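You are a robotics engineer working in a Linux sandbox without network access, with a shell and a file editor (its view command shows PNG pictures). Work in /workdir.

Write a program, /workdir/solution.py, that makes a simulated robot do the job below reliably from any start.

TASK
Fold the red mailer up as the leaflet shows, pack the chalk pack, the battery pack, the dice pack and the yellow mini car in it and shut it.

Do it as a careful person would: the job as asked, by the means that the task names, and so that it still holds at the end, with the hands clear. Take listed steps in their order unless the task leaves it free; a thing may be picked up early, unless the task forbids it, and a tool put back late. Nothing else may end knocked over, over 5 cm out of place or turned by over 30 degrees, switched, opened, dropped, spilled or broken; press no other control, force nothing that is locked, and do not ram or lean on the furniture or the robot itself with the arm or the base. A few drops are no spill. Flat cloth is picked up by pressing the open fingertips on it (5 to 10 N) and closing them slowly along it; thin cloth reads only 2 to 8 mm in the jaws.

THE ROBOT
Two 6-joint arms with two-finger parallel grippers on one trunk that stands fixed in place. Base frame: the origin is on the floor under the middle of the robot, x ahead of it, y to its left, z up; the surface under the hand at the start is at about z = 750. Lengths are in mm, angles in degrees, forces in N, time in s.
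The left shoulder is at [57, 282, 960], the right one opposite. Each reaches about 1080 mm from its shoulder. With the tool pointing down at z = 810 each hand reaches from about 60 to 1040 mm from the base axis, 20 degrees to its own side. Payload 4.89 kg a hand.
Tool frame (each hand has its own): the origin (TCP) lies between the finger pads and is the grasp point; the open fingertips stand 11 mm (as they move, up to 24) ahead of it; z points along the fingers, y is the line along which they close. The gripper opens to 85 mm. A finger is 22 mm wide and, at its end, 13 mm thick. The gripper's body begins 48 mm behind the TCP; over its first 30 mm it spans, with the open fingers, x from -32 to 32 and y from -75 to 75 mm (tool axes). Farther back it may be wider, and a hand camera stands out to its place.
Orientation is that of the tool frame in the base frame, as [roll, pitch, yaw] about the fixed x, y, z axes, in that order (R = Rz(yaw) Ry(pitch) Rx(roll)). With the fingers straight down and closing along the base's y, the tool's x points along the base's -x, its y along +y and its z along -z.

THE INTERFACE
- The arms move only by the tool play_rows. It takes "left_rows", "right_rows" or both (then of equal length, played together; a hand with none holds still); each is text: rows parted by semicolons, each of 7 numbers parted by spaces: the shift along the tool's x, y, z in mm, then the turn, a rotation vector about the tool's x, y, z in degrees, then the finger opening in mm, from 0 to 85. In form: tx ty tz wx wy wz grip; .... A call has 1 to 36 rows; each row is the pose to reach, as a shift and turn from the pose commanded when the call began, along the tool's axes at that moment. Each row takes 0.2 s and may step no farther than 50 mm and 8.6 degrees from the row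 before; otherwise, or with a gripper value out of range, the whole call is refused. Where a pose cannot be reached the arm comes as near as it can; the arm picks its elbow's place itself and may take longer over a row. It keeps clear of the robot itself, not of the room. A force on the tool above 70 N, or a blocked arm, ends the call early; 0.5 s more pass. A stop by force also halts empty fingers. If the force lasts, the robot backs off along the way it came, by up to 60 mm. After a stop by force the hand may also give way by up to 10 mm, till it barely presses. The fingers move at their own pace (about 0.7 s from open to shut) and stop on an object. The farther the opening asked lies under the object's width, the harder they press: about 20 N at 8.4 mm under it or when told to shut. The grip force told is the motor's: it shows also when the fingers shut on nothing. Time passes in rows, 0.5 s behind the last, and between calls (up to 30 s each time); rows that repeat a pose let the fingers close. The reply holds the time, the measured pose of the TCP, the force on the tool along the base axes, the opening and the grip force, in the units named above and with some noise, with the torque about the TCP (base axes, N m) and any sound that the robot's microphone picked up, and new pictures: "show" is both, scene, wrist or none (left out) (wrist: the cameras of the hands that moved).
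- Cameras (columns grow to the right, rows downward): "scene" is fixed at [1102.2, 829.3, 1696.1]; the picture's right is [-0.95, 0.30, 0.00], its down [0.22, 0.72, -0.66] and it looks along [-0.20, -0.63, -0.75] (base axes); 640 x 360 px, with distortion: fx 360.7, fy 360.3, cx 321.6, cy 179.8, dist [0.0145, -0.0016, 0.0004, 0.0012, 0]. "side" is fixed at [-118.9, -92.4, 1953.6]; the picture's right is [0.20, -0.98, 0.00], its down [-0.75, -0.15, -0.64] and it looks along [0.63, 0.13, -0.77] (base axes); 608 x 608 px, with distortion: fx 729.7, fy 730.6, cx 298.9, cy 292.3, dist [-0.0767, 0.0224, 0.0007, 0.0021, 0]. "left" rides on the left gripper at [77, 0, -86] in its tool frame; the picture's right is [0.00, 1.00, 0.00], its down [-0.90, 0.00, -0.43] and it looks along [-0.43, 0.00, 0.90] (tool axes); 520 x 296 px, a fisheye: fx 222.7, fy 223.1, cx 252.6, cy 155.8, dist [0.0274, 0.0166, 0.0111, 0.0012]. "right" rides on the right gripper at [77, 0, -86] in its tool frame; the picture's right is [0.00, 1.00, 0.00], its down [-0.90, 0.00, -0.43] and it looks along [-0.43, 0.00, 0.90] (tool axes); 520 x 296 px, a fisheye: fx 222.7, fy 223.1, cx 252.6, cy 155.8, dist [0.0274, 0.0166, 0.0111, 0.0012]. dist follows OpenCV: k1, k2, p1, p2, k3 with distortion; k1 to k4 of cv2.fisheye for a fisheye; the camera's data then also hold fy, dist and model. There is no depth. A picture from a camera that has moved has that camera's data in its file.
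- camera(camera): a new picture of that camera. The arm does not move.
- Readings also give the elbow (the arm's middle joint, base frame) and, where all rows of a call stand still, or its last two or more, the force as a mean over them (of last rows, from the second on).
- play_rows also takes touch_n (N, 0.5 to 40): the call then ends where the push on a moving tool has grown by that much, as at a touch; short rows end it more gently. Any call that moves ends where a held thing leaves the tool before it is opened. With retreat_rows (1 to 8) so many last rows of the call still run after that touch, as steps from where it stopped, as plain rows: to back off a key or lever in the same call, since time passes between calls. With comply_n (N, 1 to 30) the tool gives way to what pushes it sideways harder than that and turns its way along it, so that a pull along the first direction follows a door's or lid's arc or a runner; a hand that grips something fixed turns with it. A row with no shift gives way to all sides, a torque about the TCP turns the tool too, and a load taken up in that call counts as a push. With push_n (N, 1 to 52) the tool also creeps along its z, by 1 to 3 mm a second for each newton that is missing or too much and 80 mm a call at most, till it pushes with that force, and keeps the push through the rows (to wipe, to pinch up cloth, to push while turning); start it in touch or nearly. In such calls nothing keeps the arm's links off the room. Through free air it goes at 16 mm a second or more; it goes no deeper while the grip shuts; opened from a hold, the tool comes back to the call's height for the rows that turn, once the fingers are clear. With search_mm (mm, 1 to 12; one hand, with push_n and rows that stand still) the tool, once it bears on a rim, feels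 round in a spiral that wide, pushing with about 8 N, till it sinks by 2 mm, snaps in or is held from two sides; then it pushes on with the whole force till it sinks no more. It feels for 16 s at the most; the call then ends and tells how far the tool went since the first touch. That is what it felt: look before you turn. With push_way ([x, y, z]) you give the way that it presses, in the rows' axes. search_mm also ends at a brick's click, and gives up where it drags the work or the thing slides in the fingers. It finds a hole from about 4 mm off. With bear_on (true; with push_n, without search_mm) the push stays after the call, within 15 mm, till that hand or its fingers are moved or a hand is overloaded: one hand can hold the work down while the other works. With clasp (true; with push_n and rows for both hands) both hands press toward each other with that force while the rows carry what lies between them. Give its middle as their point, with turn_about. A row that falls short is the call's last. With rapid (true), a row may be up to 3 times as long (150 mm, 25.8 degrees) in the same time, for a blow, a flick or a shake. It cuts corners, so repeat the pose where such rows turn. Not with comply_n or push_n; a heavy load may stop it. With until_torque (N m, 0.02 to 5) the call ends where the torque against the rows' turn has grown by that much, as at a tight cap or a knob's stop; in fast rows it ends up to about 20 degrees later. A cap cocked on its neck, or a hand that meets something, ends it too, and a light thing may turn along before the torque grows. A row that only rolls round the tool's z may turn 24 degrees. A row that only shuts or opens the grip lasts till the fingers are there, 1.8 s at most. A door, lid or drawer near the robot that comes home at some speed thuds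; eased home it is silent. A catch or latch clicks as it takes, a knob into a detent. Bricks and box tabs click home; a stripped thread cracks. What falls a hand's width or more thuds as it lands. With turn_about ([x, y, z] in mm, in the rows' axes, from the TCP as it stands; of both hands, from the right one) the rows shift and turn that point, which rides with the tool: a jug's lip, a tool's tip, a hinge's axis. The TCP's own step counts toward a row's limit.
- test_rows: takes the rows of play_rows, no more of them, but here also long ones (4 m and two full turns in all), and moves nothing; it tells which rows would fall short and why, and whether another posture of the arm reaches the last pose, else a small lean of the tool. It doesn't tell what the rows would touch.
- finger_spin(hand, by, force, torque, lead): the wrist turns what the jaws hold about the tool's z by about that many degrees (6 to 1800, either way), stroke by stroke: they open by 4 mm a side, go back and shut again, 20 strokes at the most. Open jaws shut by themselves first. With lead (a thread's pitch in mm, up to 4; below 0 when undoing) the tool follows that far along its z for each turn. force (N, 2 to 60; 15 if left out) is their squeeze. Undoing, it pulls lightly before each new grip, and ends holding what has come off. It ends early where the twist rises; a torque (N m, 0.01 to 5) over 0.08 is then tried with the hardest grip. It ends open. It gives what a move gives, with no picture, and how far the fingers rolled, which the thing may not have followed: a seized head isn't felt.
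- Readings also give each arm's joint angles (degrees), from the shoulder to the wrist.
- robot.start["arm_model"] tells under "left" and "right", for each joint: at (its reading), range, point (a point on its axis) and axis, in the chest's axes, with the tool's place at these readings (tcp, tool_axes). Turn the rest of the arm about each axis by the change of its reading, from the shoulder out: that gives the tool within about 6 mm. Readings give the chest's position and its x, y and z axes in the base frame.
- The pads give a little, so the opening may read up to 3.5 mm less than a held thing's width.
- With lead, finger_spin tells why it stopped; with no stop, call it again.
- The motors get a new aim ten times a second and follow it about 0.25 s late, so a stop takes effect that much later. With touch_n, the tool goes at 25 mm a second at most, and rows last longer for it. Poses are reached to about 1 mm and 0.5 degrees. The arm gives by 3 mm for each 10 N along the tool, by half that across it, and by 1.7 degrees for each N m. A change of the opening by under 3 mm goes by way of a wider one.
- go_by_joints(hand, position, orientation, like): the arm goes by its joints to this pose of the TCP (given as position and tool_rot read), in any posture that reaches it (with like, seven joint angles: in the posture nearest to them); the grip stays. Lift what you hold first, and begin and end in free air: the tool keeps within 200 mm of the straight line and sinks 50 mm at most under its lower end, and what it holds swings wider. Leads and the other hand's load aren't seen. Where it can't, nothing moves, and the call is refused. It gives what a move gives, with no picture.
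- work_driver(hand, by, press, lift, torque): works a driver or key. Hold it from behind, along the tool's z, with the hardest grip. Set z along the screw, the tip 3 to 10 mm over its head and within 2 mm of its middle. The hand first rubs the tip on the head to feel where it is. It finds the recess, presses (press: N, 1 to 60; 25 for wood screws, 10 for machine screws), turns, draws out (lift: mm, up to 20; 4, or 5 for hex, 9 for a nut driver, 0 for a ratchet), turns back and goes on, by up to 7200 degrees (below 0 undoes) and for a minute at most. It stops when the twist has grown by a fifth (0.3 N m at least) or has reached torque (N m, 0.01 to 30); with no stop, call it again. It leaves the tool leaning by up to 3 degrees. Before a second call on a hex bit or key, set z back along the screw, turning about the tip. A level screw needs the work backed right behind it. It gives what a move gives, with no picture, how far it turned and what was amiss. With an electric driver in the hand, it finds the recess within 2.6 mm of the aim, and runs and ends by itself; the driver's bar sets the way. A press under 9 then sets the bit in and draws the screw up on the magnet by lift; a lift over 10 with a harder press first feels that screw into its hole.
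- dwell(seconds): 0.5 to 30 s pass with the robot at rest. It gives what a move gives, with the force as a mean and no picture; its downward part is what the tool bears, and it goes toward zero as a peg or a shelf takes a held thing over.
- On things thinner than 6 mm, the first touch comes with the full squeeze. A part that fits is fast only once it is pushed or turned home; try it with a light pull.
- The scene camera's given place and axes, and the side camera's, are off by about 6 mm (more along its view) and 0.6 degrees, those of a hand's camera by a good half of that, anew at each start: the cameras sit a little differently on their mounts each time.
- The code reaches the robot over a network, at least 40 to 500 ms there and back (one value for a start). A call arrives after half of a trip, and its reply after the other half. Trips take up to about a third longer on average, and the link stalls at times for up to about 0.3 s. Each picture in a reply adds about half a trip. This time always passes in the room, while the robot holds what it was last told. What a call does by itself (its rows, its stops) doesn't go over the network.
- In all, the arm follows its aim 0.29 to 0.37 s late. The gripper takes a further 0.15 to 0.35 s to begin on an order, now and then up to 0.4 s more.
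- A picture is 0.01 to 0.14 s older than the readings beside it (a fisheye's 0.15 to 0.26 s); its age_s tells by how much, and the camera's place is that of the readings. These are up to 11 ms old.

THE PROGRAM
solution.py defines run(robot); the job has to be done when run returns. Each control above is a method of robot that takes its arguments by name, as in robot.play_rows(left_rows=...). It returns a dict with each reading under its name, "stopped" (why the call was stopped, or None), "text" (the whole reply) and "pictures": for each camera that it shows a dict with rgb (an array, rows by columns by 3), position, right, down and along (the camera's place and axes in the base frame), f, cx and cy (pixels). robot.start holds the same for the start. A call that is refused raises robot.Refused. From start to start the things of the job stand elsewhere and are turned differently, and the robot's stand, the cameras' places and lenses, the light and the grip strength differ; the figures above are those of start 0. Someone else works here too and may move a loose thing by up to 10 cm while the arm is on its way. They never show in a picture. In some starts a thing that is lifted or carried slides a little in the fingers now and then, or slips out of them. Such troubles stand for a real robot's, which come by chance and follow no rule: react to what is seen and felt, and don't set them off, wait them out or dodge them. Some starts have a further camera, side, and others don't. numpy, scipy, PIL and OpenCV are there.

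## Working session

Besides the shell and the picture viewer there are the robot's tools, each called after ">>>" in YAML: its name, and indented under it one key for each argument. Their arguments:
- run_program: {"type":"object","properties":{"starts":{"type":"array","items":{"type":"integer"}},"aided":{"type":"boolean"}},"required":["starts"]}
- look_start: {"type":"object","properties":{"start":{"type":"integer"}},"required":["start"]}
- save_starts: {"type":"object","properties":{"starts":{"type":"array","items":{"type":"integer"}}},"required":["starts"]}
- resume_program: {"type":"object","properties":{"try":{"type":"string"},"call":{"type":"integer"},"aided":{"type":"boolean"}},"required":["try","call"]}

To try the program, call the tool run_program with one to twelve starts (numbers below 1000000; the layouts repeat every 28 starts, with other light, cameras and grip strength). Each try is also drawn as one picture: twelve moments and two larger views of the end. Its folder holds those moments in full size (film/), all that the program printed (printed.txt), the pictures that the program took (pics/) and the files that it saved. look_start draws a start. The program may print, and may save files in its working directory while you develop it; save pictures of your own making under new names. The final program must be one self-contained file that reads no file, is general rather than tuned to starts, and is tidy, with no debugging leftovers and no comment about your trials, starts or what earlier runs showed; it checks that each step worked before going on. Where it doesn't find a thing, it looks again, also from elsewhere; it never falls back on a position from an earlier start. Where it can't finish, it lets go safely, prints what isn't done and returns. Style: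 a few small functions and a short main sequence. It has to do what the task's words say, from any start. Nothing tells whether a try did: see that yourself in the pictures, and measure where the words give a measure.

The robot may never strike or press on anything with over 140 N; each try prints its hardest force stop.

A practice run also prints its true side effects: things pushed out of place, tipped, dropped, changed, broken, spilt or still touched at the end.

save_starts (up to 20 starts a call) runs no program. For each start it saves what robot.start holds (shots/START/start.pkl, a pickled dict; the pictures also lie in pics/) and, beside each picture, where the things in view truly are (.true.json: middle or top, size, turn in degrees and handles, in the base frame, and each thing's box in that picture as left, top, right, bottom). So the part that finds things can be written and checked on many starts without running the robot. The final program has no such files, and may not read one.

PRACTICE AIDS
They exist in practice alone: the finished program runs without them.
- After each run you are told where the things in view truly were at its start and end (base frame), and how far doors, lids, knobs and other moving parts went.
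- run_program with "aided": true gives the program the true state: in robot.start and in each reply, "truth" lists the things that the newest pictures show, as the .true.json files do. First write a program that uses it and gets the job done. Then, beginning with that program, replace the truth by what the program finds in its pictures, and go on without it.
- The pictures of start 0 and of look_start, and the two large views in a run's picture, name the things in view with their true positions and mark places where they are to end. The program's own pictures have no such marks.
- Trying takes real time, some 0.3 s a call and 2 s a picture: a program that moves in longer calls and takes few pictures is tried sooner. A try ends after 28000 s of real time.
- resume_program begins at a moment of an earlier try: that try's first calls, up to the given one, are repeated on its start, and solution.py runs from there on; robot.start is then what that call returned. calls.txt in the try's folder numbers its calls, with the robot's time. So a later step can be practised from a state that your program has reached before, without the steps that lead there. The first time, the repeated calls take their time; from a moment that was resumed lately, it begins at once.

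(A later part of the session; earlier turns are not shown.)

```bash
cd /workdir/src; cat 65_looking.py 80_job.py dev.py
```

```text
# ---------------------------------------------------------------- looking

def shoot(rig, cameras=CAMERAS):
    rig.call("dwell", seconds=.5)
    return [View(rig, camera, rig.call("camera", camera=camera)["pictures"][camera]) for camera in cameras]


def measure(rig, views, expected):
    """Bring the mailer's place and the expected creases up to date.  Tells how well the views bear them out."""
    known = rig.mailer
    seen, share = measure_mailer(views, [known.bent(expected), known][:1 + bool(expected)], list(expected))
    if share > .4:
        known.place = (known.place + seen.place) / 2 if apart(known.place, seen.place) < 4 else seen.place
        known.angles.update({name: seen.angles[name] for name in expected})
    return share


def survey(rig, expected=()):
    """Look at the mailer from both sides, from elsewhere if need be, and at the board."""
    used = []
    for _ in range(4):
        for name in HANDS:
            watch(rig, name, lambda pose: all(norm(pose.p - place) > 100 for place in used))
        views = shoot(rig)
        if measure(rig, views, dict(expected)) > .55:
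            board, score = best_place(in_all([*map(board_score, views)]), rig.room.board, (105, 105, 24), (15, 15, 8))
            rig.room.board = board if score > .5 else rig.room.board
            return
        used += [hand.aim.p for hand in rig.hands.values()]
    raise Trouble("the mailer cannot be made out")


def peer(rig, name, target, asides):
    """Take the hand to where its camera looks down on the target from close by."""
    home = atan(*(SHOULDER[name] - target)[1::-1])
    return go_to_first(rig, name, [viewpoint(target, home + aside, tilt, distance)
                                   for aside in asides for tilt in (15, 25) for distance in (330, 280)])


def overview(rig):
    """Find the blank and the room roughly; if the arms hide them, draw these back."""
    for _ in range(3):
        rig.room = None
        views = shoot(rig)
        try:
            rig.room = find_room(views, find_blank(views[0]))
            rig.mailer = Mailer(find_blank(views[0]))
            return
        except Trouble as trouble:
            complaint = trouble
        for name, hand in rig.hands.items():
            hand.move(hand.aim.shifted((SHOULDER[name] + vec(330, 0, 150) - hand.aim.p) / 2), frame=WORLD)
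    raise complaint


def get_bearings(rig):
    """Find everything, and learn from several pictures of the flat blank how the cameras sit on their mounts."""
    for wanted in (.88, .8, .7, .6):
        overview(rig)
        views = []
        for name in HANDS:
            watch(rig, name)
        for name in HANDS:
            for aside in (-80, 80):
                peer(rig, name, rig.mailer.frame.apply(vec(0, 60, 0)), (aside, .7 * aside, .4 * aside))
                views += shoot(rig, [name])
            watch(rig, name)
        views += shoot(rig, HANDS)
        rig.mailer.place = best_place(overlap(views, rig.mailer), rig.mailer.place, (60, 60, 8), (10, 10, 4))[0]
        views += shoot(rig, ["scene"])
        fit_outline(views, rig.mailer, dict.fromkeys(CREASES, .01), rig.mounts, (14, 10, 8, 5, 3, 3))
        if agreement(views, rig.mailer) > wanted:
            rig.room = find_room(views, rig.mailer.place)
            return
        for mount in rig.mounts.values():
            mount[:] = 0
    raise Trouble("the pictures of the blank do not agree")


def search(rig, name, good):
    """Where a good is.  The hand looks from where it stands, then over the board, the mailer and round about."""
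    board, box = on_table(*rig.room.board).p, rig.mailer.frame.p
    around = [middle + 170 * heading(bearing) for middle in (board, box) for bearing in (0, 90, 180, 270)]
    for target in [None, board, box, (board + box) / 2, *around]:
        if target is None or peer(rig, name, target, (0, 40, -40, 80, -80)):
            view, = shoot(rig, [name])
            spot = spot_good(view, rig.room, good)
            if spot and norm(spot.middle - view.pose.p) < 560:
                return spot
    raise Trouble(f"the {good.name} is not to be found")

# ---------------------------------------------------------------- the steps

class Step:
    """A step of the job: the ways to do it, the angles that it should leave and the least that will do.

    The spare is by how much the angles may fall short of that after several tries.
    """

    def __init__(self, title, ways, result=(), least=(), spare=0):
        self.title, self.ways, self.result, self.least, self.spare = title, ways, dict(result), dict(least), spare
        self.errands = []

    def done(self, rig, tries):
        return all(rig.mailer.angles[name] >= angle - self.spare * (tries > 2) for name, angle in self.least.items())

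    def attempt(self, rig, way):
        """Pin the mailer down with one hand and do the work with the other."""
        worker, holder = rig.hands[way.hand], rig.hands[OTHER[way.hand]]
        make_room(rig, holder.name, [rig.mailer.frame @ pose for pose in way.pin])
        holder.travel(way.pin[0])
        holder.look()
        try:
            holder.require(not holder.move(*way.pin[1:], touch_n=15), "something is in the way of the holding hand")
            holder.arrive(way.pin[-1])
            holder.bear_down(40)
            way.work(worker, rig.mailer)
        except Trouble:
            worker.back_out()
            raise
        finally:
            holder.ease_off()
            holder.arrive(*way.pin[-2::-1])


class Rolling(Step):
    """A step that is done once both tabs of a side wall have clicked home, which also fixes its angles."""

    def done(self, rig, tries):
        locked = (rig.heard.count("click") >= 2 or tries > 3) and super().done(rig, tries)
        if locked:
            rig.mailer.angles.update(self.result)
        return locked


class Packing(Step):
    """A step that puts one good in the mailer."""

    def __init__(self, good, names, over_board):
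        work = doing(put_in, good=good)
        super().__init__(f"pack the {good.name}", [Way(name, work, None) for name in names])
        self.good, self.seeker, self.errands = good, names[0], over_board

    def done(self, rig, tries):
        spot = search(rig, self.seeker, self.good)
        self.errands = [grasp(rig, self.seeker, spot).shifted(Z * height) for height in (0, 50, 100)]
        x, y, _ = rig.mailer.frame.inverse().apply(spot.middle)
        return abs(x) < WING_ROOT and abs(y) < HALF_DEPTH - 8

    def attempt(self, rig, way):
        hand, held = rig.hands[way.hand], None
        onward = [rig.mailer.frame @ pose for pose in rehearse(way.work, rig.mailer)[0]]
        try:
            held = pick_up(rig, way.hand, self.good, onward)
            way.work(hand, rig.mailer)
        except Trouble:
            if held and hand.aim.grip == 0 and hand.opening > 12:
                put_back(rig, way.hand, held)
            hand.back_out()
            raise


def doing(work, **settings):
    return lambda hand, mailer: work(hand, mailer, **settings)


def ways(*groups):
    """Every way to combine a hand, a piece of work and a pin for the other hand out of each group."""
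    return [Way(name, work, held) for works, pins in groups for work in works for held in pins for name in HANDS]


def side_pins(s):
    bearing = 90 + 90 * s
    return [pin(-55 * s, -10, bearing, 10), pin(-55 * s, -10, bearing, 3), pin(-55 * s, 0, bearing + 40 * s, 14, -s * X)]


def wall_steps():
    def ears(end, angle):
        return {f"{side} {end} ear": angle for side in SIDE.values()}

    front = [([doing(raise_front, x=40 * s, camera=c * X, slant=slant * s) for slant in (0, -25) for c in BOTH],
              [pin(-40 * s, 10, 90 + s * aside, lean) for aside, lean in ((40, 30), (90, 25), (130, 30), (60, 12))])
             for s in BOTH]
    front += [([doing(raise_front, x=-23 * s, camera=s * X, slant=0)], [pin(-78 * s, 8, 90 + s * aside, 42) for aside in (60, 90, 115)])
              for s in BOTH]
    back = [([doing(fold_back, s=s, camera=c * s * X) for c in BOTH],
             [pin(x * s, -30, -90, 42) for x in (30, -20)]) for s in BOTH]
    over = [([doing(fold_front, s=s)], [pin(-50 * s, 20, 90 + aside * s, lean, -Y) for aside, lean in ((102, 20), (110, 12))])
            for s in BOTH]
    return [Step("raise the front wall", ways(*front), {"front wall": 47}, {"front wall": 28}),
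            Step("fold the back wall", ways(*back), {"back wall": 88, "lid": -18, **ears("back", -41)}, {"back wall": 85}, 8),
            Step("fold the front wall", ways(*over), {"front wall": 90, **ears("front", -33)}, {"front wall": 86}, 8)]


def side_steps():
    ears, sides, wings = [], [], []
    for s, side in SIDE.items():
        pair, wing = (f"{side} front ear", f"{side} back ear"), f"{side} lid wing"
        ears.append(Step(f"fold the {side} ears", ways(([doing(fold_ears, s=s)], side_pins(s))),
                         dict.fromkeys((*pair, "front wall", "back wall"), 88), dict.fromkeys(pair, 65)))
        sides.append(Rolling(f"roll the {side} side wall", ways(([doing(roll_side, s=s)], side_pins(s))),
                             {f"{side} outer wall": 90, f"{side} wall top": 92, f"{side} inner wall": 88},
                             {f"{side} outer wall": 75}))
        wings.append(Step(f"fold the {side} lid wing", ways(([doing(fold_wing, s=s)], [lid_stop(s)])),
                          {wing: 94, "lid": -18}, {wing: 89}, 6))
    return ears + sides[::-1] + wings


def tuck_step():
    groups = [([doing(fold_tuck, x=45 * s, camera=s * X)], [pin(-x * s, -15, 90 + 90 * s, lean, -Y) for x, lean in ((36, 11), (43, 4))])
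              for s in BOTH]
    return Step("crease the tuck flap", ways(*groups), {"tuck flap": 58, "lid": -28}, {"tuck flap": 42})


def packing_steps(room):
    """A step for each good, to be done by a hand that reaches the whole board."""
    def over_board(s):
        return [on_table(*room.board) @ tips(vec(0, y, 10), axes(-Z, s * X), 55) for y in (-120, 0, 120)]

    def reach(name):
        return max(posture(name, over_board(s)).slack.min() for s in BOTH)

    names = sorted(HANDS, key=reach, reverse=True)
    return [Packing(good, names[:1 + (reach(names[1]) > PLENTY)], over_board(1) + over_board(-1)) for good in GOODS]


def shut_step():
    groups = [([doing(shut_lid, x=x * s, camera=-s * X) for x in (40, 0)], [wall_pin(s)]) for s in BOTH]
    return Step("shut the lid", ways(*groups), {"lid": 90, "tuck flap": 90}, {"lid": 84, "tuck flap": 76})


# ---------------------------------------------------------------- moving the mailer

def front_wall_grips(mailer):
    """Poses before and on the front wall, from which the fingers can pinch it."""
    angle = mailer.angles["front wall"] if mailer.angles["front wall"] < 76 else 91
    along = -Y * cos(angle) + Z * sin(angle)
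    grips = [tips(vec(x * s, -HALF_DEPTH, CARD / 2) + along * 30, axes(-along * cos(slant) - s * X * sin(slant), c * s * X))
             for s in BOTH for x, slant, c in ((35, 0, 1), (35, 0, -1), (45, 30, -1))]
    return [[grip.backed(85).opened(30), grip] for grip in grips]


def flat_grips():
    """Poses over and on the flat base, from which the open fingertips can drag it."""
    grips = [tips(vec(0, 10, CARD + 4), axes(-Z, heading(bearing)), 85) for bearing in (0, 90, 180, 270)]
    return [[grip.shifted(Z * 100), grip] for grip in grips]


def slide(rig, name, poses, track, flat):
    """Take the mailer along a track of places with one grip."""
    hand, (before, grip) = rig.hands[name], poses
    hand.require(norm(track[0, :2] - rig.mailer.place[:2]) < 25, "the mailer has gone astray")
    make_room(rig, name, [on_table(*place) @ pose for pose in poses for place in track])
    hand.travel(before)
    hand.look()
    places = smoothed(np.vstack([rig.mailer.place, track[1:]]))
    try:
        if flat:
            hand.arrive(grip)
            hand.press(9)
            hand.move(*(on_table(*place) @ hand.here for place in places), frame=WORLD, push_n=9)
            rig.mailer.place = places[-1]
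        else:
            hand.move(grip.opened(30))
            hand.grip(0, hold=3)
            hand.require(1 < hand.opening < 8, "the fingers missed the front wall")
            hand.move(*(on_table(*place) @ grip.shifted(Z * 1.5) for place in places), frame=WORLD)
            rig.mailer.place = places[-1]
            hand.move(grip, grip.opened(before.grip), hold=2)
        hand.arrive(before)
    except Trouble:
        hand.back_out()
        raise


def move_mailer(rig, steps, shunned, enough):
    """Slide the mailer to where the coming steps fit: by its front wall or, while that is flat, by pressing on it."""
    flat = rig.mailer.angles["front wall"] < 28
    grips = list(itertools.product(HANDS, flat_grips() if flat else front_wall_grips(rig.mailer)))
    turns = [0] if flat else np.arange(-180, 180, 10)
    for i, ((name, poses), track) in enumerate(slide_route(rig, steps, grips, turns, shunned, enough)):
        if i:
            survey(rig)
        slide(rig, name, poses, track, flat)


# ---------------------------------------------------------------- the job

def carry_out(rig, steps):
    """Work at the first of the steps, in one way after another, till it is seen to be done."""
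    step, tried, places, enough, rig.heard = steps[0], [], [], 8, ""
    for round_ in range(12):
        if step.done(rig, len(tried)):
            return
        fitting = sorted(ways_that_fit(rig, step, enough), key=tried.count)
        try:
            if fitting and round_ % 4 < 3:
                tried.append(fitting[0])
                places.append(rig.mailer.place)
                step.attempt(rig, fitting[0])
            else:
                move_mailer(rig, steps, places, enough)
        except NoRoom:
            enough = max(0, enough - 4)
        except (Trouble, rig.robot.Refused) as trouble:
            print(f"{step.title}: {trouble}")
        survey(rig, step.result if tried else ())
    if not step.done(rig, len(tried)):
        raise Trouble("it has failed too often")


def run(robot):
    rig, steps = Rig(robot), [*wall_steps(), *side_steps(), tuck_step()]
    try:
        get_bearings(rig)
        steps += [*packing_steps(rig.room), shut_step()]
        while steps:
            carry_out(rig, steps)
            steps.pop(0)
        print("The mailer is folded, packed and shut.")
    except (Trouble, robot.Refused) as trouble:
        print(f"Giving up, as {trouble}.  Not done: {'; '.join(step.title for step in steps)}.")
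        for hand in rig.hands.values():
            with contextlib.suppress(Trouble, robot.Refused):
                hand.back_out()

# ================================================================ development overlay
import builtins, pickle, traceback
np.set_printoptions(precision=1, suppress=True, linewidth=200)
LOG, TR = open('log.txt', 'w'), open('trace.txt', 'w')
def log(*a, **k): builtins.print(*a, **k, file=LOG, flush=True)
TRUTH = {}
_call = Rig.call
NCALL = [0]
def _traced(self, control, **a):
    r = _call(self, control, **a); NCALL[0] += 1
    for t in r.get('truth') or []: TRUTH[t['name']] = t
    if 'left_wrist_force' in r:
        import sys
        f = sys._getframe(1); names = []
        while f:
            if f.f_code.co_name not in ('play', 'move', 'arrive', 'travel', 'grip', 'press', 'wait', 'ease_off'): names.append('%s:%d' % (f.f_code.co_name, f.f_lineno)); break
            f = f.f_back
        F = self.mailer.frame; s = '%d %.0f %s' % (NCALL[0], r['time_s'], names[0])
        for h in self.hands.values():
            m = F.inverse() @ h.measured(); tip = m.p + m.R[:, 2] * finger_length(min(85, h.opening))
            s += ' %s%s %s F%s g%.1f' % ('*' if h.name + '_rows' in a else '', h.name[0].upper(), tip, F.R.T @ h.reading('wrist_force'), h.opening)
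        notes = [l[:160] for l in r['text'].split('\n') if not l.startswith(('time_s', 'left_', 'right_', 'chest', 'stops so', 'hardest')) and 'joints allow' not in l and 'changed by as much' not in l and l.strip()]
        TR.write(re.sub(r' +', ' ', s) + ' ' + ' | '.join(notes) + '\n'); TR.flush()
    return r
Rig.call = _traced
def short(angles): return ' '.join('%s=%.0f' % (''.join(w[0] for w in k.split()), v) for k, v in angles.items() if abs(v) > 1.5)
def true_mailer():
    t = TRUTH['red mailer']
    return Mailer([*t['centre'][:2], t['yaw']], {n: TRUTH['red mailer ' + n]['now'] for n in list(PANELS)[1:] if 'red mailer ' + n in TRUTH})

REC = []
def snap(self):
    for c in ('scene', 'side') + HANDS:
        try: self.rig.call('camera', camera=c)
        except Exception: pass
    if 'red mailer' in TRUTH: m = true_mailer(); log('  snap', NCALL[0], m.place, short({k: v for k, v in m.angles.items() if 'lid' in k or 'tuck' in k or k == 'front wall'}))
Hand.snap = snap; Rehearsal.snap = Rehearsal.nothing
_shoot = shoot
def shoot(rig, cameras=CAMERAS):
    v = _shoot(rig, cameras)
    REC.append(dict(call=NCALL[0], cameras=list(cameras), aims={n: (h.measured().p, h.measured().R, h.opening) for n, h in rig.hands.items()}, truth=dict(TRUTH), place=rig.mailer.place.copy(), angles=dict(rig.mailer.angles), mounts={k: m.copy() for k, m in rig.mounts.items()}, room=rig.room and (rig.room.table, rig.room.leaflet, rig.room.board), pics=[{k: x for k, x in w.lens.items() if k != 'rgb'} for w in v]))
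    pickle.dump(REC, open('looks.pkl', 'wb'))
    return v
_measure = measure
def measure(rig, views, expected):
    import sys, time
    t0 = time.process_time(); share = _measure(rig, views, expected); m = rig.mailer
    s = '  %s #%d c%d %s sh%.2f %.0fs %s' % (sys._getframe(2).f_code.co_name if sys._getframe(1).f_code.co_name == 'look' else 'survey', len(REC) - 1, NCALL[0], m.place.round(), share, time.process_time() - t0, short({k: m.angles[k] for k in expected}))
    if 'red mailer' in TRUTH:
        t = true_mailer(); e = m.place - t.place; e[2] = wrap(e[2])
        s += ' ERR %s' % e + (' tilt %s' % TRUTH['red mailer']['tilt'] if TRUTH['red mailer']['tilt'] else '') + ' TRUE ' + short({k: v + 1e-3 * 0 for k, v in t.angles.items() if k in expected or abs(v - m.angles[k]) > 7})
    log(re.sub(r' +', ' ', s)); return share
_search = search
def search(rig, name, good):
    p = _search(rig, name, good); t = TRUTH.get(good.name)
    log('  search #%d' % (len(REC) - 1), good.name, p.middle[:2].round(), 'in box', rig.mailer.frame.inverse().apply(p.middle)[:2].round(), 'w%.0f' % p.width, t and ('ERR %s %.0f' % (p.middle[:2] - t['centre'][:2], wrap(2 * (p.yaw - t['yaw'])) / 2))); return p
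def _logged(cls):
    f = cls.attempt
    def attempt(self, rig, way):
        log(self.title.upper(), 'way', self.ways.index(way), way.hand, 'c%d t%.0f' % (NCALL[0], rig.readings['time_s']))
        try: f(self, rig, way)
        except Trouble as e: log('  TROUBLE', e, 'c%d' % NCALL[0]); raise
        finally:
            if rig.heard.strip(): log('  ', rig.heard.strip())
    cls.attempt = attempt
_logged(Step); _logged(Packing)
_move = move_mailer
def move_mailer(rig, steps, *a):
    log('MOVE c%d t%.0f' % (NCALL[0], rig.readings['time_s']))
    try: _move(rig, steps, *a)
    except Trouble as e: log('  TROUBLE', e); raise
    log('  to', rig.mailer.place)
_run = run
def run(robot):
    try: _run(robot)
    except Exception: log(traceback.format_exc()); print('CRASH')
    import resource; log('END cpu %.0f mem %.0f' % (resource.getrusage(0).ru_utime, resource.getrusage(0).ru_maxrss / 1e3))
```

```bash
cd /workdir/src; cat 50_seeing.py
```

```text
# ---------------------------------------------------------------- pictures

class View:
    """One picture: how it maps to space, where it is red and where the robot or the leaflet hides things."""

    sights = {}

    def __init__(self, rig, camera, picture):
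        self.camera, self.lens, self.mount = camera, picture, rig.mounts[camera]
        self.given = Pose(picture["position"], np.c_[picture["right"], picture["down"], picture["along"]])
        rgb = cv2.GaussianBlur(picture["rgb"].astype(np.float32), (0, 0), .6) + 2
        pixels = rgb[::4, ::4].reshape(-1, 3)
        grey = pixels[pixels.max(1) < 1.5 * pixels.min(1)]
        self.rgb = rgb / np.median(grey[grey.sum(1) >= np.median(grey.sum(1))], 0)
        r, g, b = self.rgb.transpose(2, 0, 1)
        self.redness = r - (g + b) / 2
        red = (r > 1.5 * g) & (r > 1.5 * b) & (g < 1.35 * b)
        red &= ndimage.binary_erosion(red) | (self.redness > .55 * ndimage.maximum_filter(self.redness, 3))
        self.hidden, near_robot = self.robot_masks(rig)
        dark = (self.rgb.max(2) < np.where(near_robot, .45, .15)) & ~red
        self.card = np.where(red, 1, np.where(self.hidden | ndimage.binary_dilation(dark), 0, -1)).astype(np.float32)
        if rig.room:
            self.mask_leaflet(rig.room.leaflet)

    @property
    def pose(self):
        return self.given @ Pose(self.mount[:3], turn(self.mount[3:], 1.0))

    def project(self, points):
        x, y, z = np.moveaxis(self.pose.inverse().apply(points), -1, 0)
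        k = self.lens["dist"]
        if self.lens["model"] == "fisheye":
            radius = np.hypot(x, y) + 1e-9
            angle = np.arctan2(radius, z)
            scale = angle * np.polyval([*k[::-1], 1], angle * angle) / radius
            u, v = x * scale, y * scale
        else:
            x, y = np.clip(np.array([x, y]) / np.maximum(z, 1), -2, 2)
            square = x * x + y * y
            scale = np.polyval([k[4], k[1], k[0], 1], square) + 2 * (k[2] * y + k[3] * x)
            u, v = x * scale + k[3] * square, y * scale + k[2] * square
        return np.stack([self.lens["f"] * u + self.lens["cx"], self.lens["fy"] * v + self.lens["cy"]], -1)

    def rays(self, pixels=None):
        """The direction in which these pixels look, or all; none beyond the picture."""
        if self.camera not in self.sights:
            lens, (rows, columns) = self.lens, np.indices(self.rgb.shape[:2])
            flat = np.stack([(columns - lens["cx"]) / lens["f"], (rows - lens["cy"]) / lens["fy"]], -1)
            undistort = cv2.fisheye.undistortPoints if lens["model"] == "fisheye" else cv2.undistortPoints
            flat = undistort(flat.reshape(-1, 1, 2), np.eye(3), np.array(lens["dist"], float)).reshape(flat.shape)
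            self.sights[self.camera] = unit(np.dstack([flat, np.ones(rows.shape)])).transpose(2, 0, 1).astype(np.float32)
        parts = [part if pixels is None else read_off(part, pixels) for part in self.sights[self.camera]]
        return np.stack(parts, -1) @ self.pose.R.T.astype(np.float32)

    def robot_masks(self, rig):
        """Where the picture shows the arms, and where it might."""
        def cover(balls, radii):
            balls = (balls - self.pose.p).astype(np.float32)
            mask = (rays @ balls.T > np.sqrt(np.maximum(0, dot(balls, balls) - radii ** 2))).any(-1)
            return cv2.resize(mask.astype(np.uint8), self.rgb.shape[1::-1], interpolation=cv2.INTER_NEAREST) > 0

        rays, sure, maybe = self.rays()[::2, ::2], False, False
        for name, hand in rig.hands.items():
            balls = posture(name, [hand.measured().opened(min(hand.opening, 85))]).balls[0, 0]
            if name == self.camera:
                sure, maybe = sure | cover(balls[TOOL][:4], TOOL_RADII[:4]), maybe | cover(balls[TOOL][:6], TOOL_RADII[:6] + 25)
            else:
                sure, maybe = sure | cover(balls, RADII + 6), maybe | cover(balls, RADII + 35)
            sure |= cover(SHOULDER[name] - np.outer((0, 70, 140), Z), np.full(3, 80))
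        return sure, maybe

    def mask_leaflet(self, leaflet):
        x, y = pierce(leaflet_sheet(leaflet), self.pose.p, self.rays())
        self.card[(abs(x) < SHEET[0] / 2 + 8) & (abs(y) < SHEET[1] / 2 + 8)] = 0

    def sample(self, image, points):
        """What a map of this picture holds where it shows the points."""
        return read_off(image, self.project(points))


def read_off(image, pixels):
    return ndimage.map_coordinates(image, np.moveaxis(pixels[..., ::-1], -1, 0), order=1)


def pierce(plane, eye, rays):
    """Where rays from the eye meet the xy plane of a pose, in its axes; far out where they miss it."""
    eye, rays = plane.inverse().apply(eye), rays @ plane.R
    reach = -eye[2] / np.where(rays[..., 2] * eye[2] < 0, rays[..., 2], -1e-9 * eye[2])
    return eye[0] + reach * rays[..., 0], eye[1] + reach * rays[..., 1]


def best_place(score, around, span, step):
    """The place (x, y, yaw) that scores best and its score: first on a grid, then on finer ones."""
    span, step = vec(*span), vec(*step)
    for _ in range(3):
        offsets = [np.arange(-(half // stride), half // stride + 1) * stride for half, stride in zip(span, step)]
        places = around + np.array(list(itertools.product(*offsets)))
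        scores = in_batches(score, places, 1000)
        around, span, step = places[scores.argmax()], np.minimum(span, step * 1.01), step / 3
    return around, scores.max()


def contrast(view, image, inner, outer, limit):
    """A score for places: by how much a map is higher at the inner points of a thing than at the outer ones."""
    def score(places):
        inside, outside = (view.sample(image, placed(points, places)) for points in (inner, outer))
        return np.clip(np.where(inside * outside == 0, 0, inside - outside), -limit, limit).mean(-1) / limit
    return score


def rim_pairs(size, gaps):
    """Points just inside and just outside the rim of a rectangle."""
    rim, out = rim_of([(s * size[0] / 2, t * size[1] / 2) for s, t in ((1, 1), (-1, 1), (-1, -1), (1, -1))], 40)
    return (np.vstack([rim + s * gap * out for gap in gaps]) for s in (-1, 1))


# ---------------------------------------------------------------- finding the room

CELL = 5.0
PLAN = np.stack(np.meshgrid(np.arange(0, 1400, CELL), np.arange(-1000, 1200, CELL), TABLE), -1)[:, :, 0]


def find_blank(view):
    """The place of the flat blank: the largest red patch on the plane of the table, within the arms' reach."""
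    patches, count = ndimage.label((view.sample(view.card, PLAN) > 0) & (norm(PLAN[..., :2] - (100, 0)) < 1000))
    if not count:
        raise Trouble("nothing red is in view")
    middle = PLAN[patches == np.bincount(patches.ravel())[1:].argmax() + 1].mean(0)
    place, score = best_place(overlap([view], Mailer()), vec(*middle[:2], 0), (120, 120, 180), (15, 15, 9))
    if score < .6:
        raise Trouble("no flat blank is in view")
    return place


def edge_map(views):
    """For each cell of the table's plane, the edge that the views show there, as the square of its normal."""
    edges, count = 0, 1
    for view in views:
        pixels = view.project(PLAN)
        plain = ndimage.binary_erosion(read_off(view.card, pixels) < -.99)
        for channel in np.log(view.rgb).transpose(2, 0, 1):
            down, across = np.gradient(read_off(channel, pixels))
            slope = across + 1j * down
            edges = edges + plain * slope ** 2 / (abs(slope) ** 2 + .04 ** 2)
        count = count + plain
    return edges / count


def find_table(views, blank):
    """The place of the table's front edge: a long straight edge before the blank, with another a table's depth behind."""
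    edges, line = edge_map(views), np.arange(-600, 600, 12)[:, None] * X

    def place(guesses):
        return np.c_[blank[:2] - guesses[:, :1] * heading(guesses[:, 2] + 90)[:, :2], guesses[:, 2]]

    def score(guesses):
        points = placed(np.vstack([line, line + DEPTH * Y]), place(guesses))
        found = read_off(edges, (points - PLAN[0, 0])[..., :2] / CELL).mean(-1)
        return -(found * np.exp(-2j * np.radians(guesses[:, 2]))).real

    facing = atan(blank[1], blank[0]) - 90
    return place(best_place(score, vec(DEPTH / 2, 0, facing), (DEPTH / 2 - 30, 0, 90), (6, 1, 1))[0][None])[0]


def in_all(scores):
    return lambda places: sum(score(places) for score in scores)


def on_the_table(table, what, scores, swing, step):
    """The place on the table that scores best."""
    def place(guesses):
        return np.c_[placed(at_height(guesses[:, :2], 0), table[None])[0, :, :2], guesses[:, 2] + table[2]]

    guess, best = best_place(lambda guesses: in_all(scores)(place(guesses)), vec(0, DEPTH / 2, 0),
                             (800, DEPTH / 2 - 40, swing), (24, 24, step))
    if best < .3:
        raise Trouble(f"the {what} is not in view")
    return place(guess[None])[0]


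def leaflet_score(view, blank):
    """A score for places of the leaflet, whose paper is warmer in colour than wall and table."""
    warm = np.clip(np.log(view.rgb[..., 0] / view.rgb[..., 2]), -.1, .2) + 1
    warm[shows(view, Mailer(blank), view.rays()) | view.hidden | (view.rgb.max(2) < .15)] = 0
    return contrast(view, warm, *(LEANING_SHEET.apply(points) for points in rim_pairs(SHEET, (6, 22))), .1)


def board_score(view):
    r, g, b = view.rgb.transpose(2, 0, 1)
    wood = np.where(view.hidden | (view.card > 0), 0, 1 + (g > 1.2 * b) * (r > g) * 1.0)
    return contrast(view, wood, *(points + BOARD[2] * Z for points in rim_pairs(BOARD, (6, 20))), 1)


def find_room(views, blank):
    table = find_table(views, blank)
    leaflet = on_the_table(table, "leaflet", [leaflet_score(view, blank) for view in views], 35, 7)
    for view in views:
        view.mask_leaflet(leaflet)
    return Room(table, leaflet, on_the_table(table, "board", [board_score(view) for view in views], 90, 12))


# ---------------------------------------------------------------- measuring the mailer

Outline = namedtuple("Outline", "points panels errors slopes due")


def overlap(views, mailer):
    """A score for places: how much of the mailer would lie where the pictures are red."""
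    points = mailer.points(COARSE)
    return lambda places: np.mean([view.sample(view.card, placed(points, places)).mean(-1) for view in views], 0)


def faces_toward(view, mailer):
    """The pose of that face of each panel which the camera sees."""
    frame, eye = mailer.frame, view.pose.p
    poses = {name: frame @ pose for name, pose in folded(mailer.angles).items()}
    return {name: pose.backed(-CARD * ((eye - pose.p) @ pose.R[:, 2] > 0)) for name, pose in poses.items()}


def shows(view, mailer, rays, names=PANELS):
    """Which of the rays meet one of these panels."""
    met, eye, faces = np.zeros(rays.shape[:-1], bool), view.pose.p, faces_toward(view, mailer)
    for name in names:
        spots = np.stack([*pierce(faces[name], eye, rays), np.ones(met.shape)], -1)
        met |= (spots @ BOUNDS[name].T).max(-1) < 0
    return met


def outline_errors(view, mailer, reach):
    """Points of the mailer's outline that the view shows, each with its panel and how far off the seen edge is.

    Also gives, for each point, by how much a shift of it would lessen that error.  Errors are in
    multiples of what is usual.
    """
    faces = faces_toward(view, mailer)
    points = np.vstack([faces[name].apply(RIMS[name][0]) for name in PANELS])
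    outward = np.vstack([RIMS[name][1] @ faces[name].R.T for name in PANELS])
    panel = np.repeat(np.arange(len(PANELS)), [len(RIMS[name][0]) for name in PANELS])
    normals = np.array([face.R[:, 2] for face in faces.values()])[panel]
    pixels = view.project(points)
    slopes = np.stack([view.project(points + axis) - pixels for axis in (X, Y, Z)], 1)
    across = unit(dot(slopes.swapaxes(1, 2), np.cross(normals, outward)[:, None])[:, ::-1] * (1, -1) + 1e-9)
    slopes = dot(slopes, across[:, None])
    sense = np.sign(dot(slopes, outward))[:, None]
    across, slopes = across * sense, slopes * sense

    def beside(offsets):
        return pixels[:, None] + across[:, None] * offsets[..., None]

    probes = beside(np.maximum(1, norm(slopes))[:, None] * vec(-1.5, 1.5, 4))
    rays = view.rays(probes)
    outlined = (shows(view, mailer, rays) == (True, False, False)).all(1) & (norm(rays).min(1) > .9)
    offsets = np.arange(-reach, reach + .1, .5)
    red = read_off(view.card, beside(offsets)) > .5
    ends = np.where(red[:, :-1] & ~red[:, 1:], abs(offsets[:-1]), np.inf)
    around = offsets[ends.argmin(1), None] + np.linspace(-2.5, 2.5, 11)
    card, redness = read_off(view.card, beside(around)), read_off(view.redness, beside(around))
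    good = outlined & np.isfinite(ends.min(1)) & (card[:, :2].min(1) > .9) & (card[:, -2:].max(1) < -.9)
    share = (redness - redness[:, -1:]) / np.maximum(redness[:, :1] - redness[:, -1:], .02)
    errors = around[:, 0] + .5 * share.clip(0, 1.1).sum(1) - .25
    usual = np.hypot(.6, .7 * norm(slopes))
    due = outlined & (abs(read_off(view.card, beside(vec(-2, 2)))).min(1) > .9)
    return Outline(points[good], panel[good], (errors / usual)[good], (slopes / usual[:, None])[good], (due | good).sum())


def linearised(view, mailer, reach):
    """Outline errors, and how they change with the place, the creases and the mounts of the cameras."""
    points, panel, errors, slopes, _ = outline_errors(view, mailer, reach)
    frame, poses, camera = mailer.frame, folded(mailer.angles), view.pose

    def turning(axis, pivot):
        return dot(slopes, np.cross(np.radians(axis), points - pivot))

    columns = [slopes[:, 0], slopes[:, 1], turning(Z, frame.p)]
    for name in CREASES:
        pose, moved = frame @ poses[name], np.isin(panel, [list(PANELS).index(far) for far in carried_by(name)])
        columns.append(moved * turning(pose.R @ np.cross(PANELS[name].out, Z), pose.apply(PANELS[name].hinge + Z * CARD / 2)))
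    mount = np.array([*(-slopes @ axis for axis in camera.R.T), *(-turning(axis, camera.p) for axis in camera.R.T)])
    columns += [column * (name == view.camera) for name in CAMERAS for column in mount]
    return errors, np.array(columns).T


def fit_outline(views, mailer, doubt, mounts=None, reaches=(8, 5, 3, 3)):
    """Move the mailer till its outline lies on the pictures' red edges.

    The doubt says how far each crease may be off.  Mounts that are given are set right in the same go.
    """
    mount_doubt = np.hstack([vec(6, 6, 9, .6, .6, .6) * (1 if name == "scene" else .55) for name in CAMERAS])
    spread = np.r_[40, 40, 15, [doubt[name] for name in CREASES], mount_doubt * (1 if mounts else 1e-4)]
    gone = np.zeros(len(spread))
    for reach in reaches:
        errors, slopes = (np.concatenate(parts) for parts in zip(*(linearised(view, mailer, reach) for view in views)))
        step, weights = 0 * gone, np.ones(len(errors))
        for scale in (4, 2, 1, 1, 1):
            weighted = slopes.T * weights / 4
            step = np.linalg.solve(weighted @ slopes + np.diag(spread ** -2.), weighted @ errors - gone / spread ** 2)
            weights = 1 / (1 + ((errors - slopes @ step) / scale) ** 2) ** 2
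        gone += step
        mailer.place = mailer.place + step[:3]
        mailer.angles = {name: mailer.angles[name] + change for name, change in zip(CREASES, step[3:])}
        for name, change in zip(CAMERAS if mounts else (), step[-18:].reshape(3, 6)):
            mounts[name] += change


def agreement(views, mailer):
    """The share of the mailer's outline that the pictures bear out."""
    outlines = [outline_errors(view, mailer, 4) for view in views]
    return sum((abs(outline.errors) < 2).sum() for outline in outlines) / (10 + sum(outline.due for outline in outlines))


def scan_crease(views, mailer, name):
    """The angle of a crease at which its panels best explain the red that the rest leaves unexplained."""
    moving, poses, now = carried_by(name), folded(mailer.angles), mailer.angles[name]
    crease = mailer.frame @ poses[name] @ Pose(PANELS[name].hinge + Z * CARD / 2, np.eye(3))
    relative = {far: crease.inverse() @ mailer.frame @ poses[far] for far in moving}
    angles = np.r_[now, np.arange(0 if PANELS[name].parent == "base" else -72, 125, 6)]
    spins = (crease.R @ turn(np.cross(PANELS[name].out, Z), angles - now)).swapaxes(1, 2)
    points = crease.p + np.vstack([relative[far].apply(FINE[far]) for far in moving]) @ spins
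    normals = np.vstack([np.tile(relative[far].R[:, 2], (len(FINE[far]), 1)) for far in moving]) @ spins
    area = 0
    for view in views:
        rays = unit(points - view.pose.p)
        bare = ~shows(view, mailer, rays, [other for other in PANELS if other not in moving])
        area = area + 64 * (view.sample(view.card, points) * bare * abs(dot(rays, normals))).sum(1)
    return angles[np.argmax(area - 250 * (angles != now) - 4 * abs(angles - now))]


def misfit(views, mailer):
    """The area that is red in the pictures but not in the model, or the other way round."""
    middle, area = mailer.frame.apply(vec(0, 60, 30)), 0
    for view in views:
        rays, card = view.rays()[::3, ::3], view.card[::3, ::3]
        near = (card != 0) & (norm(np.cross(rays, middle - view.pose.p)) < 450)
        wrong = shows(view, mailer, rays[near]) != (card[near] > 0)
        area += wrong.sum() * (3 * norm(middle - view.pose.p) / view.lens["f"]) ** 2
    return area


def measure_mailer(views, guesses, loose):
    """The mailer as the pictures show it, and how well they agree with it.

    Earlier guesses and simpler readings of the pictures are kept unless a later one fits clearly better.
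    """
    def fitted(guess, scan):
        mailer = guess.bent({})
        doubt = {name: 10 if name in loose else 3 if abs(angle) > 3 else .5 for name, angle in guess.angles.items()}
        for _ in range(2 if scan else 0):
            for name in loose:
                mailer.angles[name] = scan_crease(views, mailer, name)
        fit_outline(views, mailer, doubt)
        return mailer

    def searched(guess):
        return Mailer(best_place(overlap(views, guess), guess.place, (140, 140, 40), (20, 20, 10))[0], guess.angles)

    best, least, share = None, np.inf, 0
    for starts in (guesses, map(searched, guesses)):
        for guess, scan in itertools.product(starts, (False, True)[:1 + bool(loose)]):
            mailer = fitted(guess, scan)
            area = misfit(views, mailer)
            if area < least - 700:
                best, least, share = mailer, area, agreement(views, mailer)
        if share > .55:
            break
    return best, share


# ---------------------------------------------------------------- finding the goods

Good = namedtuple("Good", "name size colour set_down shove_to")
Spot = namedtuple("Spot", "middle yaw width")
GOODS = (Good("chalk pack", (74, 33, 17), lambda r, g, b: (g > 1.25 * r) & (g > 1.15 * b), -30, -61),
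         Good("battery pack", (54, 31, 17), lambda r, g, b: (b > 1.3 * g) & (r > 1.1 * g) & (b > r), 0, -28),
         Good("dice pack", (68, 20, 19), lambda r, g, b: (b > 1.45 * g) & (g > 1.15 * r), 20, -2),
         Good("yellow mini car", (68, 29, 21), lambda r, g, b: (g > 2.3 * b) & (g < r) & (r < 1.45 * g), 40, None))


def spot_good(view, room, good):
    """Where this view shows a good on the table or the board, or None."""
    def on_level(pixels, floor):
        level = Pose(Z * (TABLE + floor + .65 * good.size[2]), np.eye(3))
        return np.stack([*pierce(level, view.pose.p, view.rays(pixels)), np.full(len(pixels), TABLE)], -1)

    coloured = good.colour(*view.rgb.transpose(2, 0, 1)) & (view.rgb.max(2) > .2)
    patches, _ = ndimage.label(ndimage.binary_dilation(coloured, iterations=2))
    best = (.3, None)
    for label, box in enumerate(ndimage.find_objects(patches), 1):
        pixels = (np.argwhere(coloured[box] & (patches[box] == label)) + (box[0].start, box[1].start))[:, ::-1] * 1.0
        middle = on_level(pixels.mean(0)[None], BOARD[2])
        if len(pixels) < 10 or not -12 < on_table(*room.table).inverse().apply(middle[0])[1] < DEPTH:
            continue
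        on_board = block(on_table(*room.board), BOARD).distance(middle)[0] < 0
        centre, sides, angle = cv2.minAreaRect(on_level(pixels, BOARD[2] * on_board)[:, :2].astype(np.float32))
        ratios = np.sort(sides)[::-1] / good.size[:2] + 1e-6
        likeness = np.prod(np.minimum(ratios, 1 / ratios))
        if likeness > best[0]:
            best = (likeness, Spot(vec(*centre, TABLE), angle + 90 * (sides[1] > sides[0]), min(sides)))
    return best[1]
```

```bash
cd /workdir; cat T.sh L.sh; ./L.sh 052_start56 "" 200 150 | tail -62
```

```text
#!/bin/bash
# T.sh RUN_START from to [width]
awk -v a=$2 -v b=$3 '$1>=a&&$1<=b' /workdir/runs/$1/trace.txt | grep -v shoot | cut -c1-${4:-200}
#!/bin/bash
# L.sh RUN_START [from-pattern] [lines]: compact log
sed -n "/${2:-.}/,\$p" /workdir/runs/$1/log.txt | grep -v "^ *attempt\|^ *nip\|^ *scoop\|^ *slide\|^ *fold_[ewf]\|^ *roll\|^ *put_in" | sed 's/(the readings.*//; s/stopped: stopped in//; s/the force on the tool passed its limit at//; s/ sh0/ /; s/ [0-9]*s / /' | cut -c1-${4:-150} | head -${3:-40}
  search #68 battery pack [529. -87.] in box [-243. -114.] w32 ERR [1.1 1.1] 1
  search #69 battery pack [528. -86.] in box [-244. -113.] w31 ERR [-0.3  1.6] 0
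 survey #71 c571 [713. 109. 22.] .92 ERR [-0.2 -0. -0.3] TRUE llw=70
  search #73 battery pack [689. 101.] in box [-24.   2.] w31 ERR [ 1.5 -1.6] -2
  search #74 dice pack [566. -29.] in box [-187.  -74.] w22 ERR [0.1 0.1] -1
PACK THE DICE PACK way 1 right c578 t1152
  search #76 dice pack [567. -27.] in box [-186.  -73.] w21 ERR [1.1 1.6] -1
  search #77 dice pack [566. -28.] in box [-187.  -73.] w18 ERR [0.  0.7] -1
 survey #79 c609 [713. 109. 22.] .90 ERR [-0.2 0.1 -0.3] TRUE llw=70
  search #81 dice pack [715. 110.] in box [ 2. -0.] w18 ERR [ 1.1 -1.1] -2
  search #82 yellow mini car [ 454. -198.] in box [-354. -190.] w48 ERR [2.2 6.9] 1
PACK THE YELLOW MINI CAR way 1 right c616 t1213
  search #84 yellow mini car [ 452. -204.] in box [-358. -194.] w28 ERR [0.1 1.2] -0
  search #85 yellow mini car [ 449. -202.] in box [-360. -191.] w27 ERR [-2.8  2.8] -0
 survey #87 c646 [717. 111. 22.] .91 ERR [-0.1 -0.2 -0.1] TRUE llw=70
  search #89 yellow mini car [754. 132.] in box [42.  6.] w28 ERR [ 0.7 -0. ] -3
SHUT THE LID way 4 left c651 t1268
 shut_lid #91 c665 [717. 111. 22.] .89 l=-18 ERR [-0.1 0.1 -0.1] TRUE l=-18 llw=70
  TROUBLE something is in the way of the lid c671
 survey #92 c677 [723. 94. 12.] .89 l=5 tf=54 ERR [ 0.3 -0.3 0.4] TRUE l=2 tf=58 llw=66
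SHUT THE LID way 6 left c677 t1317
 shut_lid #94 c691 [723. 94. 12.] .88 l=6 ERR [0.1 0.1 0.4] TRUE l=2 llw=66
  TROUBLE something is in the way of the lid c697
 survey #95 c703 [726. 77. 3.] .85 l=10 tf=53 ERR [-0.6 -0.4 0.2] TRUE l=4 tf=58 llw=55
SHUT THE LID way 5 right c703 t1369
 shut_lid #97 c717 [727. 77. 3.] .81 l=13 ERR [-0.1 -0.1 0.2] TRUE l=4 llw=69
  TROUBLE something is in the way of the lid c722
 survey #98 c728 [727. 52. -9.] .86 l=5 tf=55 ERR [-0.3 -0.5 0.1] TRUE l=2 tf=58 llw=63
MOVE c728 t1420
  to [706.7  92.5 -58.9]
 survey #100 c745 [707. 92. -59.] .85 l=6 tf=46 ERR [-0.3 0.4 -0.2] TRUE l=2 tf=58 llw=63
SHUT THE LID way 2 left c745 t1472
 shut_lid #102 c759 [707. 93. -59.] .84 l=8 ERR [-0.4 0.7 -0.1] TRUE l=2 tf=58 llw=63
  TROUBLE something is in the way of the lid c764
 survey #103 c771 [700. 88. -54.] .88 l=9 tf=55 ERR [ 0.6 -0. 0.6] TRUE l=7 tf=57 llw=61
SHUT THE LID way 0 left c771 t1520
 shut_lid #105 c785 [699. 88. -55.] .85 l=8 ERR [ 0.3 -0.2 0.5] TRUE l=7 llw=61
  TROUBLE something is in the way of the lid c791
 survey #106 c798 [692. 83. -50.] .87 l=12 tf=54 ERR [-0.2 -0.4 -0. ] TRUE l=9 tf=57 llw=59
SHUT THE LID way 7 right c798 t1568
 shut_lid #108 c812 [692. 82. -50.] .84 l=10 ERR [-0.1 -0.7 -0.3] TRUE l=8 llw=75
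  TROUBLE something is in the way of the lid c817
 survey #109 c823 [682. 72. -59.] .85 l=6 tf=55 ERR [ 0.7 0.1 -0.2] TRUE l=4 tf=57 llw=64
MOVE c823 t1618
  to [741.7  32.1 -99.2]
 survey #111 c839 [742. 32. -99.] .86 l=6 tf=55 ERR [ 0.1 -0.1 -0.4] TRUE l=4 tf=54 llw=64
SHUT THE LID way 2 left c839 t1663
 shut_lid #113 c853 [742. 32. -99.] .84 l=5 ERR [ 0.1 -0.3 -0.4] TRUE l=4 llw=64
  TROUBLE something is in the way of the lid c858
 survey #114 c864 [732. 33. -94.] .89 l=9 tf=55 ERR [ 0.4 0. -0.5] TRUE l=9 tf=54 llw=63
SHUT THE LID way 7 right c864 t1712
 shut_lid #116 c878 [732. 33. -95.] .85 l=9 ERR [ 0.1 -0.4 -0.7] TRUE l=8 llw=74
  TROUBLE something is in the way of the lid c883
 survey #117 c889 [ 720. 31. -103.] .85 l=6 tf=55 ERR [ 0.2 -0.5 -0.6] TRUE l=5 tf=54 llw=66
SHUT THE LID way 5 right c889 t1760
 shut_lid #119 c903 [ 720. 30. -103.] .79 l=7 ERR [ 0.1 -1. -0.8] TRUE l=6 llw=69
  TROUBLE something is in the way of the lid c908
 survey #120 c914 [ 705. 31. -111.] .84 l=7 tf=56 ERR [ 0.8 0. -0.3] TRUE l=6 tf=54 llw=61
MOVE c914 t1807
  to [ 764.8  131.  -111.3]
 survey #122 c933 [ 765. 132. -111.] .78 l=6 tf=56 ERR [ 1. -0.2 -0.2] TRUE l=5 tf=55 llw=61
END cpu 274 mem 169
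```

```bash
cd /workdir; ./L.sh 052_start56 "RIGHT LID WING" 14 170; ./T.sh 052_start56 400 470 210
```

```text
FOLD THE RIGHT LID WING way 1 right c388 t768
 survey #48 c417 [ 774. 86. -138.] .94 rlw=93 l=-19 ERR [-0.6 0.7 -0.3] TRUE l=-19 rlw=96
MOVE c417 t830
  to [714.4 105.7  21.7]
 survey #50 c437 [714. 106. 22.] .89 ERR [ 0.3 0.7 -0.4] TRUE 
FOLD THE LEFT LID WING way 0 left c437 t888
 survey #53 c466 [714. 107. 22.] .91 llw=94 l=-19 ERR [ 0.8 -1.8 -0.3] TRUE l=-19 llw=70
CREASE THE TUCK FLAP way 0 left c466 t954
 fold_tuck #55 c480 [713. 109. 22.] .80 l=-23 tf=6 ERR [-0. -0.5 -0.5] TRUE l=-19 llw=70
  TROUBLE the right hand fell short c491
 survey #56 c497 [713. 109. 22.] .92 tf=55 l=-18 ERR [-0.1 -0.2 -0.4] TRUE l=-19 tf=58 llw=70
  search #58 chalk pack [ 492. -144.] in box [-299. -153.] w46 ERR [1.8 2.3] -0
PACK THE CHALK PACK way 1 right c502 t1026
  search #60 chalk pack [ 491. -146.] in box [-301. -155.] w33 ERR [ 0.6 -0.1] -0
403 793 fold_wing:1460 L [-19.7 -13.4 6.2] F[ 0.6 -5.6 40.5] g0.0 *R [151.6 129.2 87.4] F[0.1 0.9 0.2] g38.5 
404 799 fold_wing:1461 L [-19.7 -13.2 6.1] F[ 1. -9.8 42.8] g0.0 *R [ 66.3 75.5 114.7] F[1. 1.7 0.8] g38.1 
405 800 fold_wing:1462 L [-19.7 -13.1 6. ] F[ 1.4 -10.5 42.2] g0.0 *R [ 65.9 83. 110.7] F[-0.4 2.9 -0.2] g12.7 stopped in row 5 (right hand): the held thing left the tool; the commanded pose is now the measured
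406 802 fold_wing:1462 L [-19.8 -13.1 6. ] F[-0. -8.9 40.5] g0.0 *R [ 66. 82.4 111.1] F[ 2.4 4.9 -2.3] g13.5 
407 816 fold_wing:1463 L [-20. -12.8 6. ] F[-0.1 -9.6 38.6] g0.0 R [ 66. 82.4 111.2] F[ 1.1 4.2 -1.4] g13.5 
408 819 fold_wing:1464 L [-19.9 -12.7 6.5] F[ 0.7 -4.8 38. ] g0.0 *R [131.4 76.3 114. ] F[ 0.8 0.3 -0.2] g38.3 
409 820 fold_wing:1465 L [-19.9 -12.7 6.5] F[-0.6 -3.5 38.6] g0.0 *R [176.8 88.5 139.8] F[ 0.3 0.5 -0.2] g38.3 
410 821 attempt:1639 *L [-18.4 -15.4 15.4] F[ 0.2 -0.1 0. ] g0.0 R [175.8 89.4 139. ] F[ 0.9 0.1 -0.3] g38.3 
411 823 attempt:1640 *L [-17.4 -24.9 131.5] F[-0.3 -0.6 0.4] g0.0 R [175.8 89.4 139. ] F[ 0.2 -0.6 -1. ] g38.3 
412 826 go_to_first:1039 *L [ 36.5 -143.1 325.2] F[ 0.4 -0.3 -0.2] g84.7 R [175.8 89.2 139. ] F[ 0.8 0.3 -0.1] g38.3 
413 829 go_to_first:1039 L [ 36.5 -143. 325.1] F[-0.1 0.3 -0.1] g84.7 *R [177.1 34.9 325. ] F[-0.5 1. -0.2] g85.0 
418 845 go_to_first:1039 *L [ 52. -200.9 278.3] F[0.5 0.1 0.6] g84.7 R [177.4 34.4 325. ] F[-0.5 -0.2 0.4] g85.0 
419 851 slide:1771 L [ 52.1 -200.9 278.4] F[0.1 0.1 0.1] g84.7 *R [ 63.7 -35.9 154. ] F[ 0.2 -0.2 -0.2] g41.3 
420 854 slide:1771 L [ 52.1 -200.9 278.4] F[ 0.4 0.6 -0.3] g84.7 *R [ 35.6 -54.3 117.6] F[-0.4 0.6 0. ] g30.5 
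425 858 slide:1781 L [ 52.8 -201.3 278.5] F[-0.1 -0.6 -0.1] g84.7 *R [ 35.5 -57.5 31.7] F[ 0.4 -0. 0. ] g30.5 
426 860 slide:1782 L [ 52.7 -201.2 278.4] F[-0.4 -0.4 -0.2] g84.7 *R [ 35.5 -56.9 31.3] F[-0.2 -0.1 1.6] g2.6 
427 868 slide:1784 L [ 52.7 -201.2 278.4] F[-0.8 -0.4 0.1] g84.7 *R [61.4 24. 32.7] F[ 0.1 -0.1 -0.5] g2.6 
428 876 slide:1784 L [ 52.6 -201.2 278.4] F[ 0.5 -0.5 0.9] g84.7 *R [ 4.1 44. 32.7] F[-0.2 -0.4 0.7] g2.6 
429 879 slide:1784 L [ 52.7 -201.2 278.4] F[-0.3 0.8 0.3] g84.7 *R [17.9 9.6 32.8] F[0.5 0.6 0.6] g2.6 
430 881 slide:1786 L [-69.3 130.3 278.4] F[-0.2 -0.3 0.6] g84.7 *R [ 35. -55.9 31.9] F[-0.9 0.4 -0.6] g30.2 
431 882 slide:1787 L [-69.1 130.2 278.2] F[ 0.7 -0.3 -0.4] g84.7 *R [ 35.5 -53.7 117.8] F[ 0.2 0. -0.4] g30.2 
432 884 go_to_first:1039 *L [-99.6 177.6 324.8] F[-0.4 0.5 -0.4] g84.7 R [ 35.6 -53.5 117.7] F[ 0.1 -0.3 0.4] g30.2 
433 887 go_to_first:1039 L [-99.6 177.3 324.8] F[ 0.5 0. -0.8] g84.7 *R [-155. -57.9 325. ] F[0.4 0.4 0.5] g85.4 
438 894 attempt:1628 L [-99.7 177.5 324.8] F[-0.5 0.2 0.1] g84.7 *R [ 18.4 -24.7 130.4] F[ 0. -0.5 1. ] g0.0 
443 902 attempt:1631 L [-99.9 177.5 324.7] F[ 0.9 -0.1 0. ] g84.7 *R [ 18. -13.5 11.2] F[-0.6 -0.9 0.5] g0.0 
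444 903 attempt:1632 L [-100. 177.4 324.8] F[-0.5 -1. -1.1] g84.7 *R [ 17.9 -13.7 11. ] F[-1.1 0.2 0.6] g0.0 
445 905 bear_down:506 L [-101.3 177.4 325.3] F[0.8 0.1 0.2] g84.7 *R [ 18.8 -13.5 6.4] F[-9.6 -3.9 39. ] g0.0 
446 907 bear_down:507 L [-101.2 177.5 325.2] F[ 0.5 -0.4 -0.2] g84.7 *R [ 18.8 -13.5 6.4] F[-4.3 -2.6 39.7] g0.0 
447 912 fold_wing:1458 *L [-186.3 136. 113.3] F[0.1 0.6 0.3] g38.3 R [ 18.9 -13.5 6.4] F[-5.2 -3.6 41. ] g0.0 
452 915 fold_wing:1460 *L [-151.5 126.7 88.2] F[ 0.7 -0.4 -0.1] g38.3 R [ 18.8 -13.5 6.4] F[-4.4 -4. 39.4] g0.0 
453 920 fold_wing:1461 *L [-91.8 76. 114.5] F[-1. 1. -0.6] g38.0 R [ 19.1 -13.4 6.3] F[-5.7 -4.5 39.9] g0.0 left hand out of reach, approached as far as the arm can: row 17 (row 17: the arm would meet the other
454 922 fold_wing:1462 *L [-92.2 82.2 112.1] F[-3.4 5.5 1. ] g15.3 R [ 19.2 -13.3 6.3] F[-7.1 -6.7 39.3] g0.0 
455 936 fold_wing:1463 L [-91.8 82.3 111.9] F[-1.4 4.9 0.2] g15.3 R [ 19.9 -13.8 6.4] F[-5.8 -5.9 37.3] g0.0 
456 939 fold_wing:1464 *L [-158.6 75.6 114.6] F[ 0.7 -0.2 -0.4] g37.8 R [ 19.8 -13.4 6.6] F[-1.7 -2.2 38.1] g0.0 
457 940 fold_wing:1465 *L [-203.1 89. 140.7] F[ 0.9 -1.4 -0.8] g37.8 R [ 19.8 -13.5 6.6] F[-1.9 -2.9 38.3] g0.0 
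458 941 fold_wing:1465 *L [-177.4 89.6 140.1] F[0.2 0.5 0.9] g37.8 R [ 19.8 -13.5 6.6] F[-2.2 -2.8 39.7] g0.0 
459 942 attempt:1639 L [-176.5 89.5 139.4] F[-0.1 -0.7 0.6] g37.8 *R [ 16.1 -12.1 13.2] F[ 0.6 -1.1 0. ] g0.0 
460 944 attempt:1640 L [-176.4 88.8 139.2] F[-0. 0.4 -0.3] g37.8 *R [ 17.7 -25.4 130.4] F[ 0.9 -0.7 1.7] g0.0 
461 949 go_to_first:1039 *L [-100.1 176.4 324.8] F[-0.1 0.4 0. ] g85.1 R [ 17.9 -25.2 130.6] F[ 0.3 -0.4 0.5] g0.0 
462 953 go_to_first:1039 L [-100.2 176.3 324.8] F[0.7 0.1 0.2] g85.1 *R [-154.6 -56.7 325.3] F[-0.5 -0.8 -0.6] g85.0 
467 961 attempt:1628 L [-100.2 174.6 324.7] F[-0.2 0.3 -0.1] g85.1 *R [-36. -15. 139.1] F[ 0. 0.3 -0.7] g0.1 
```

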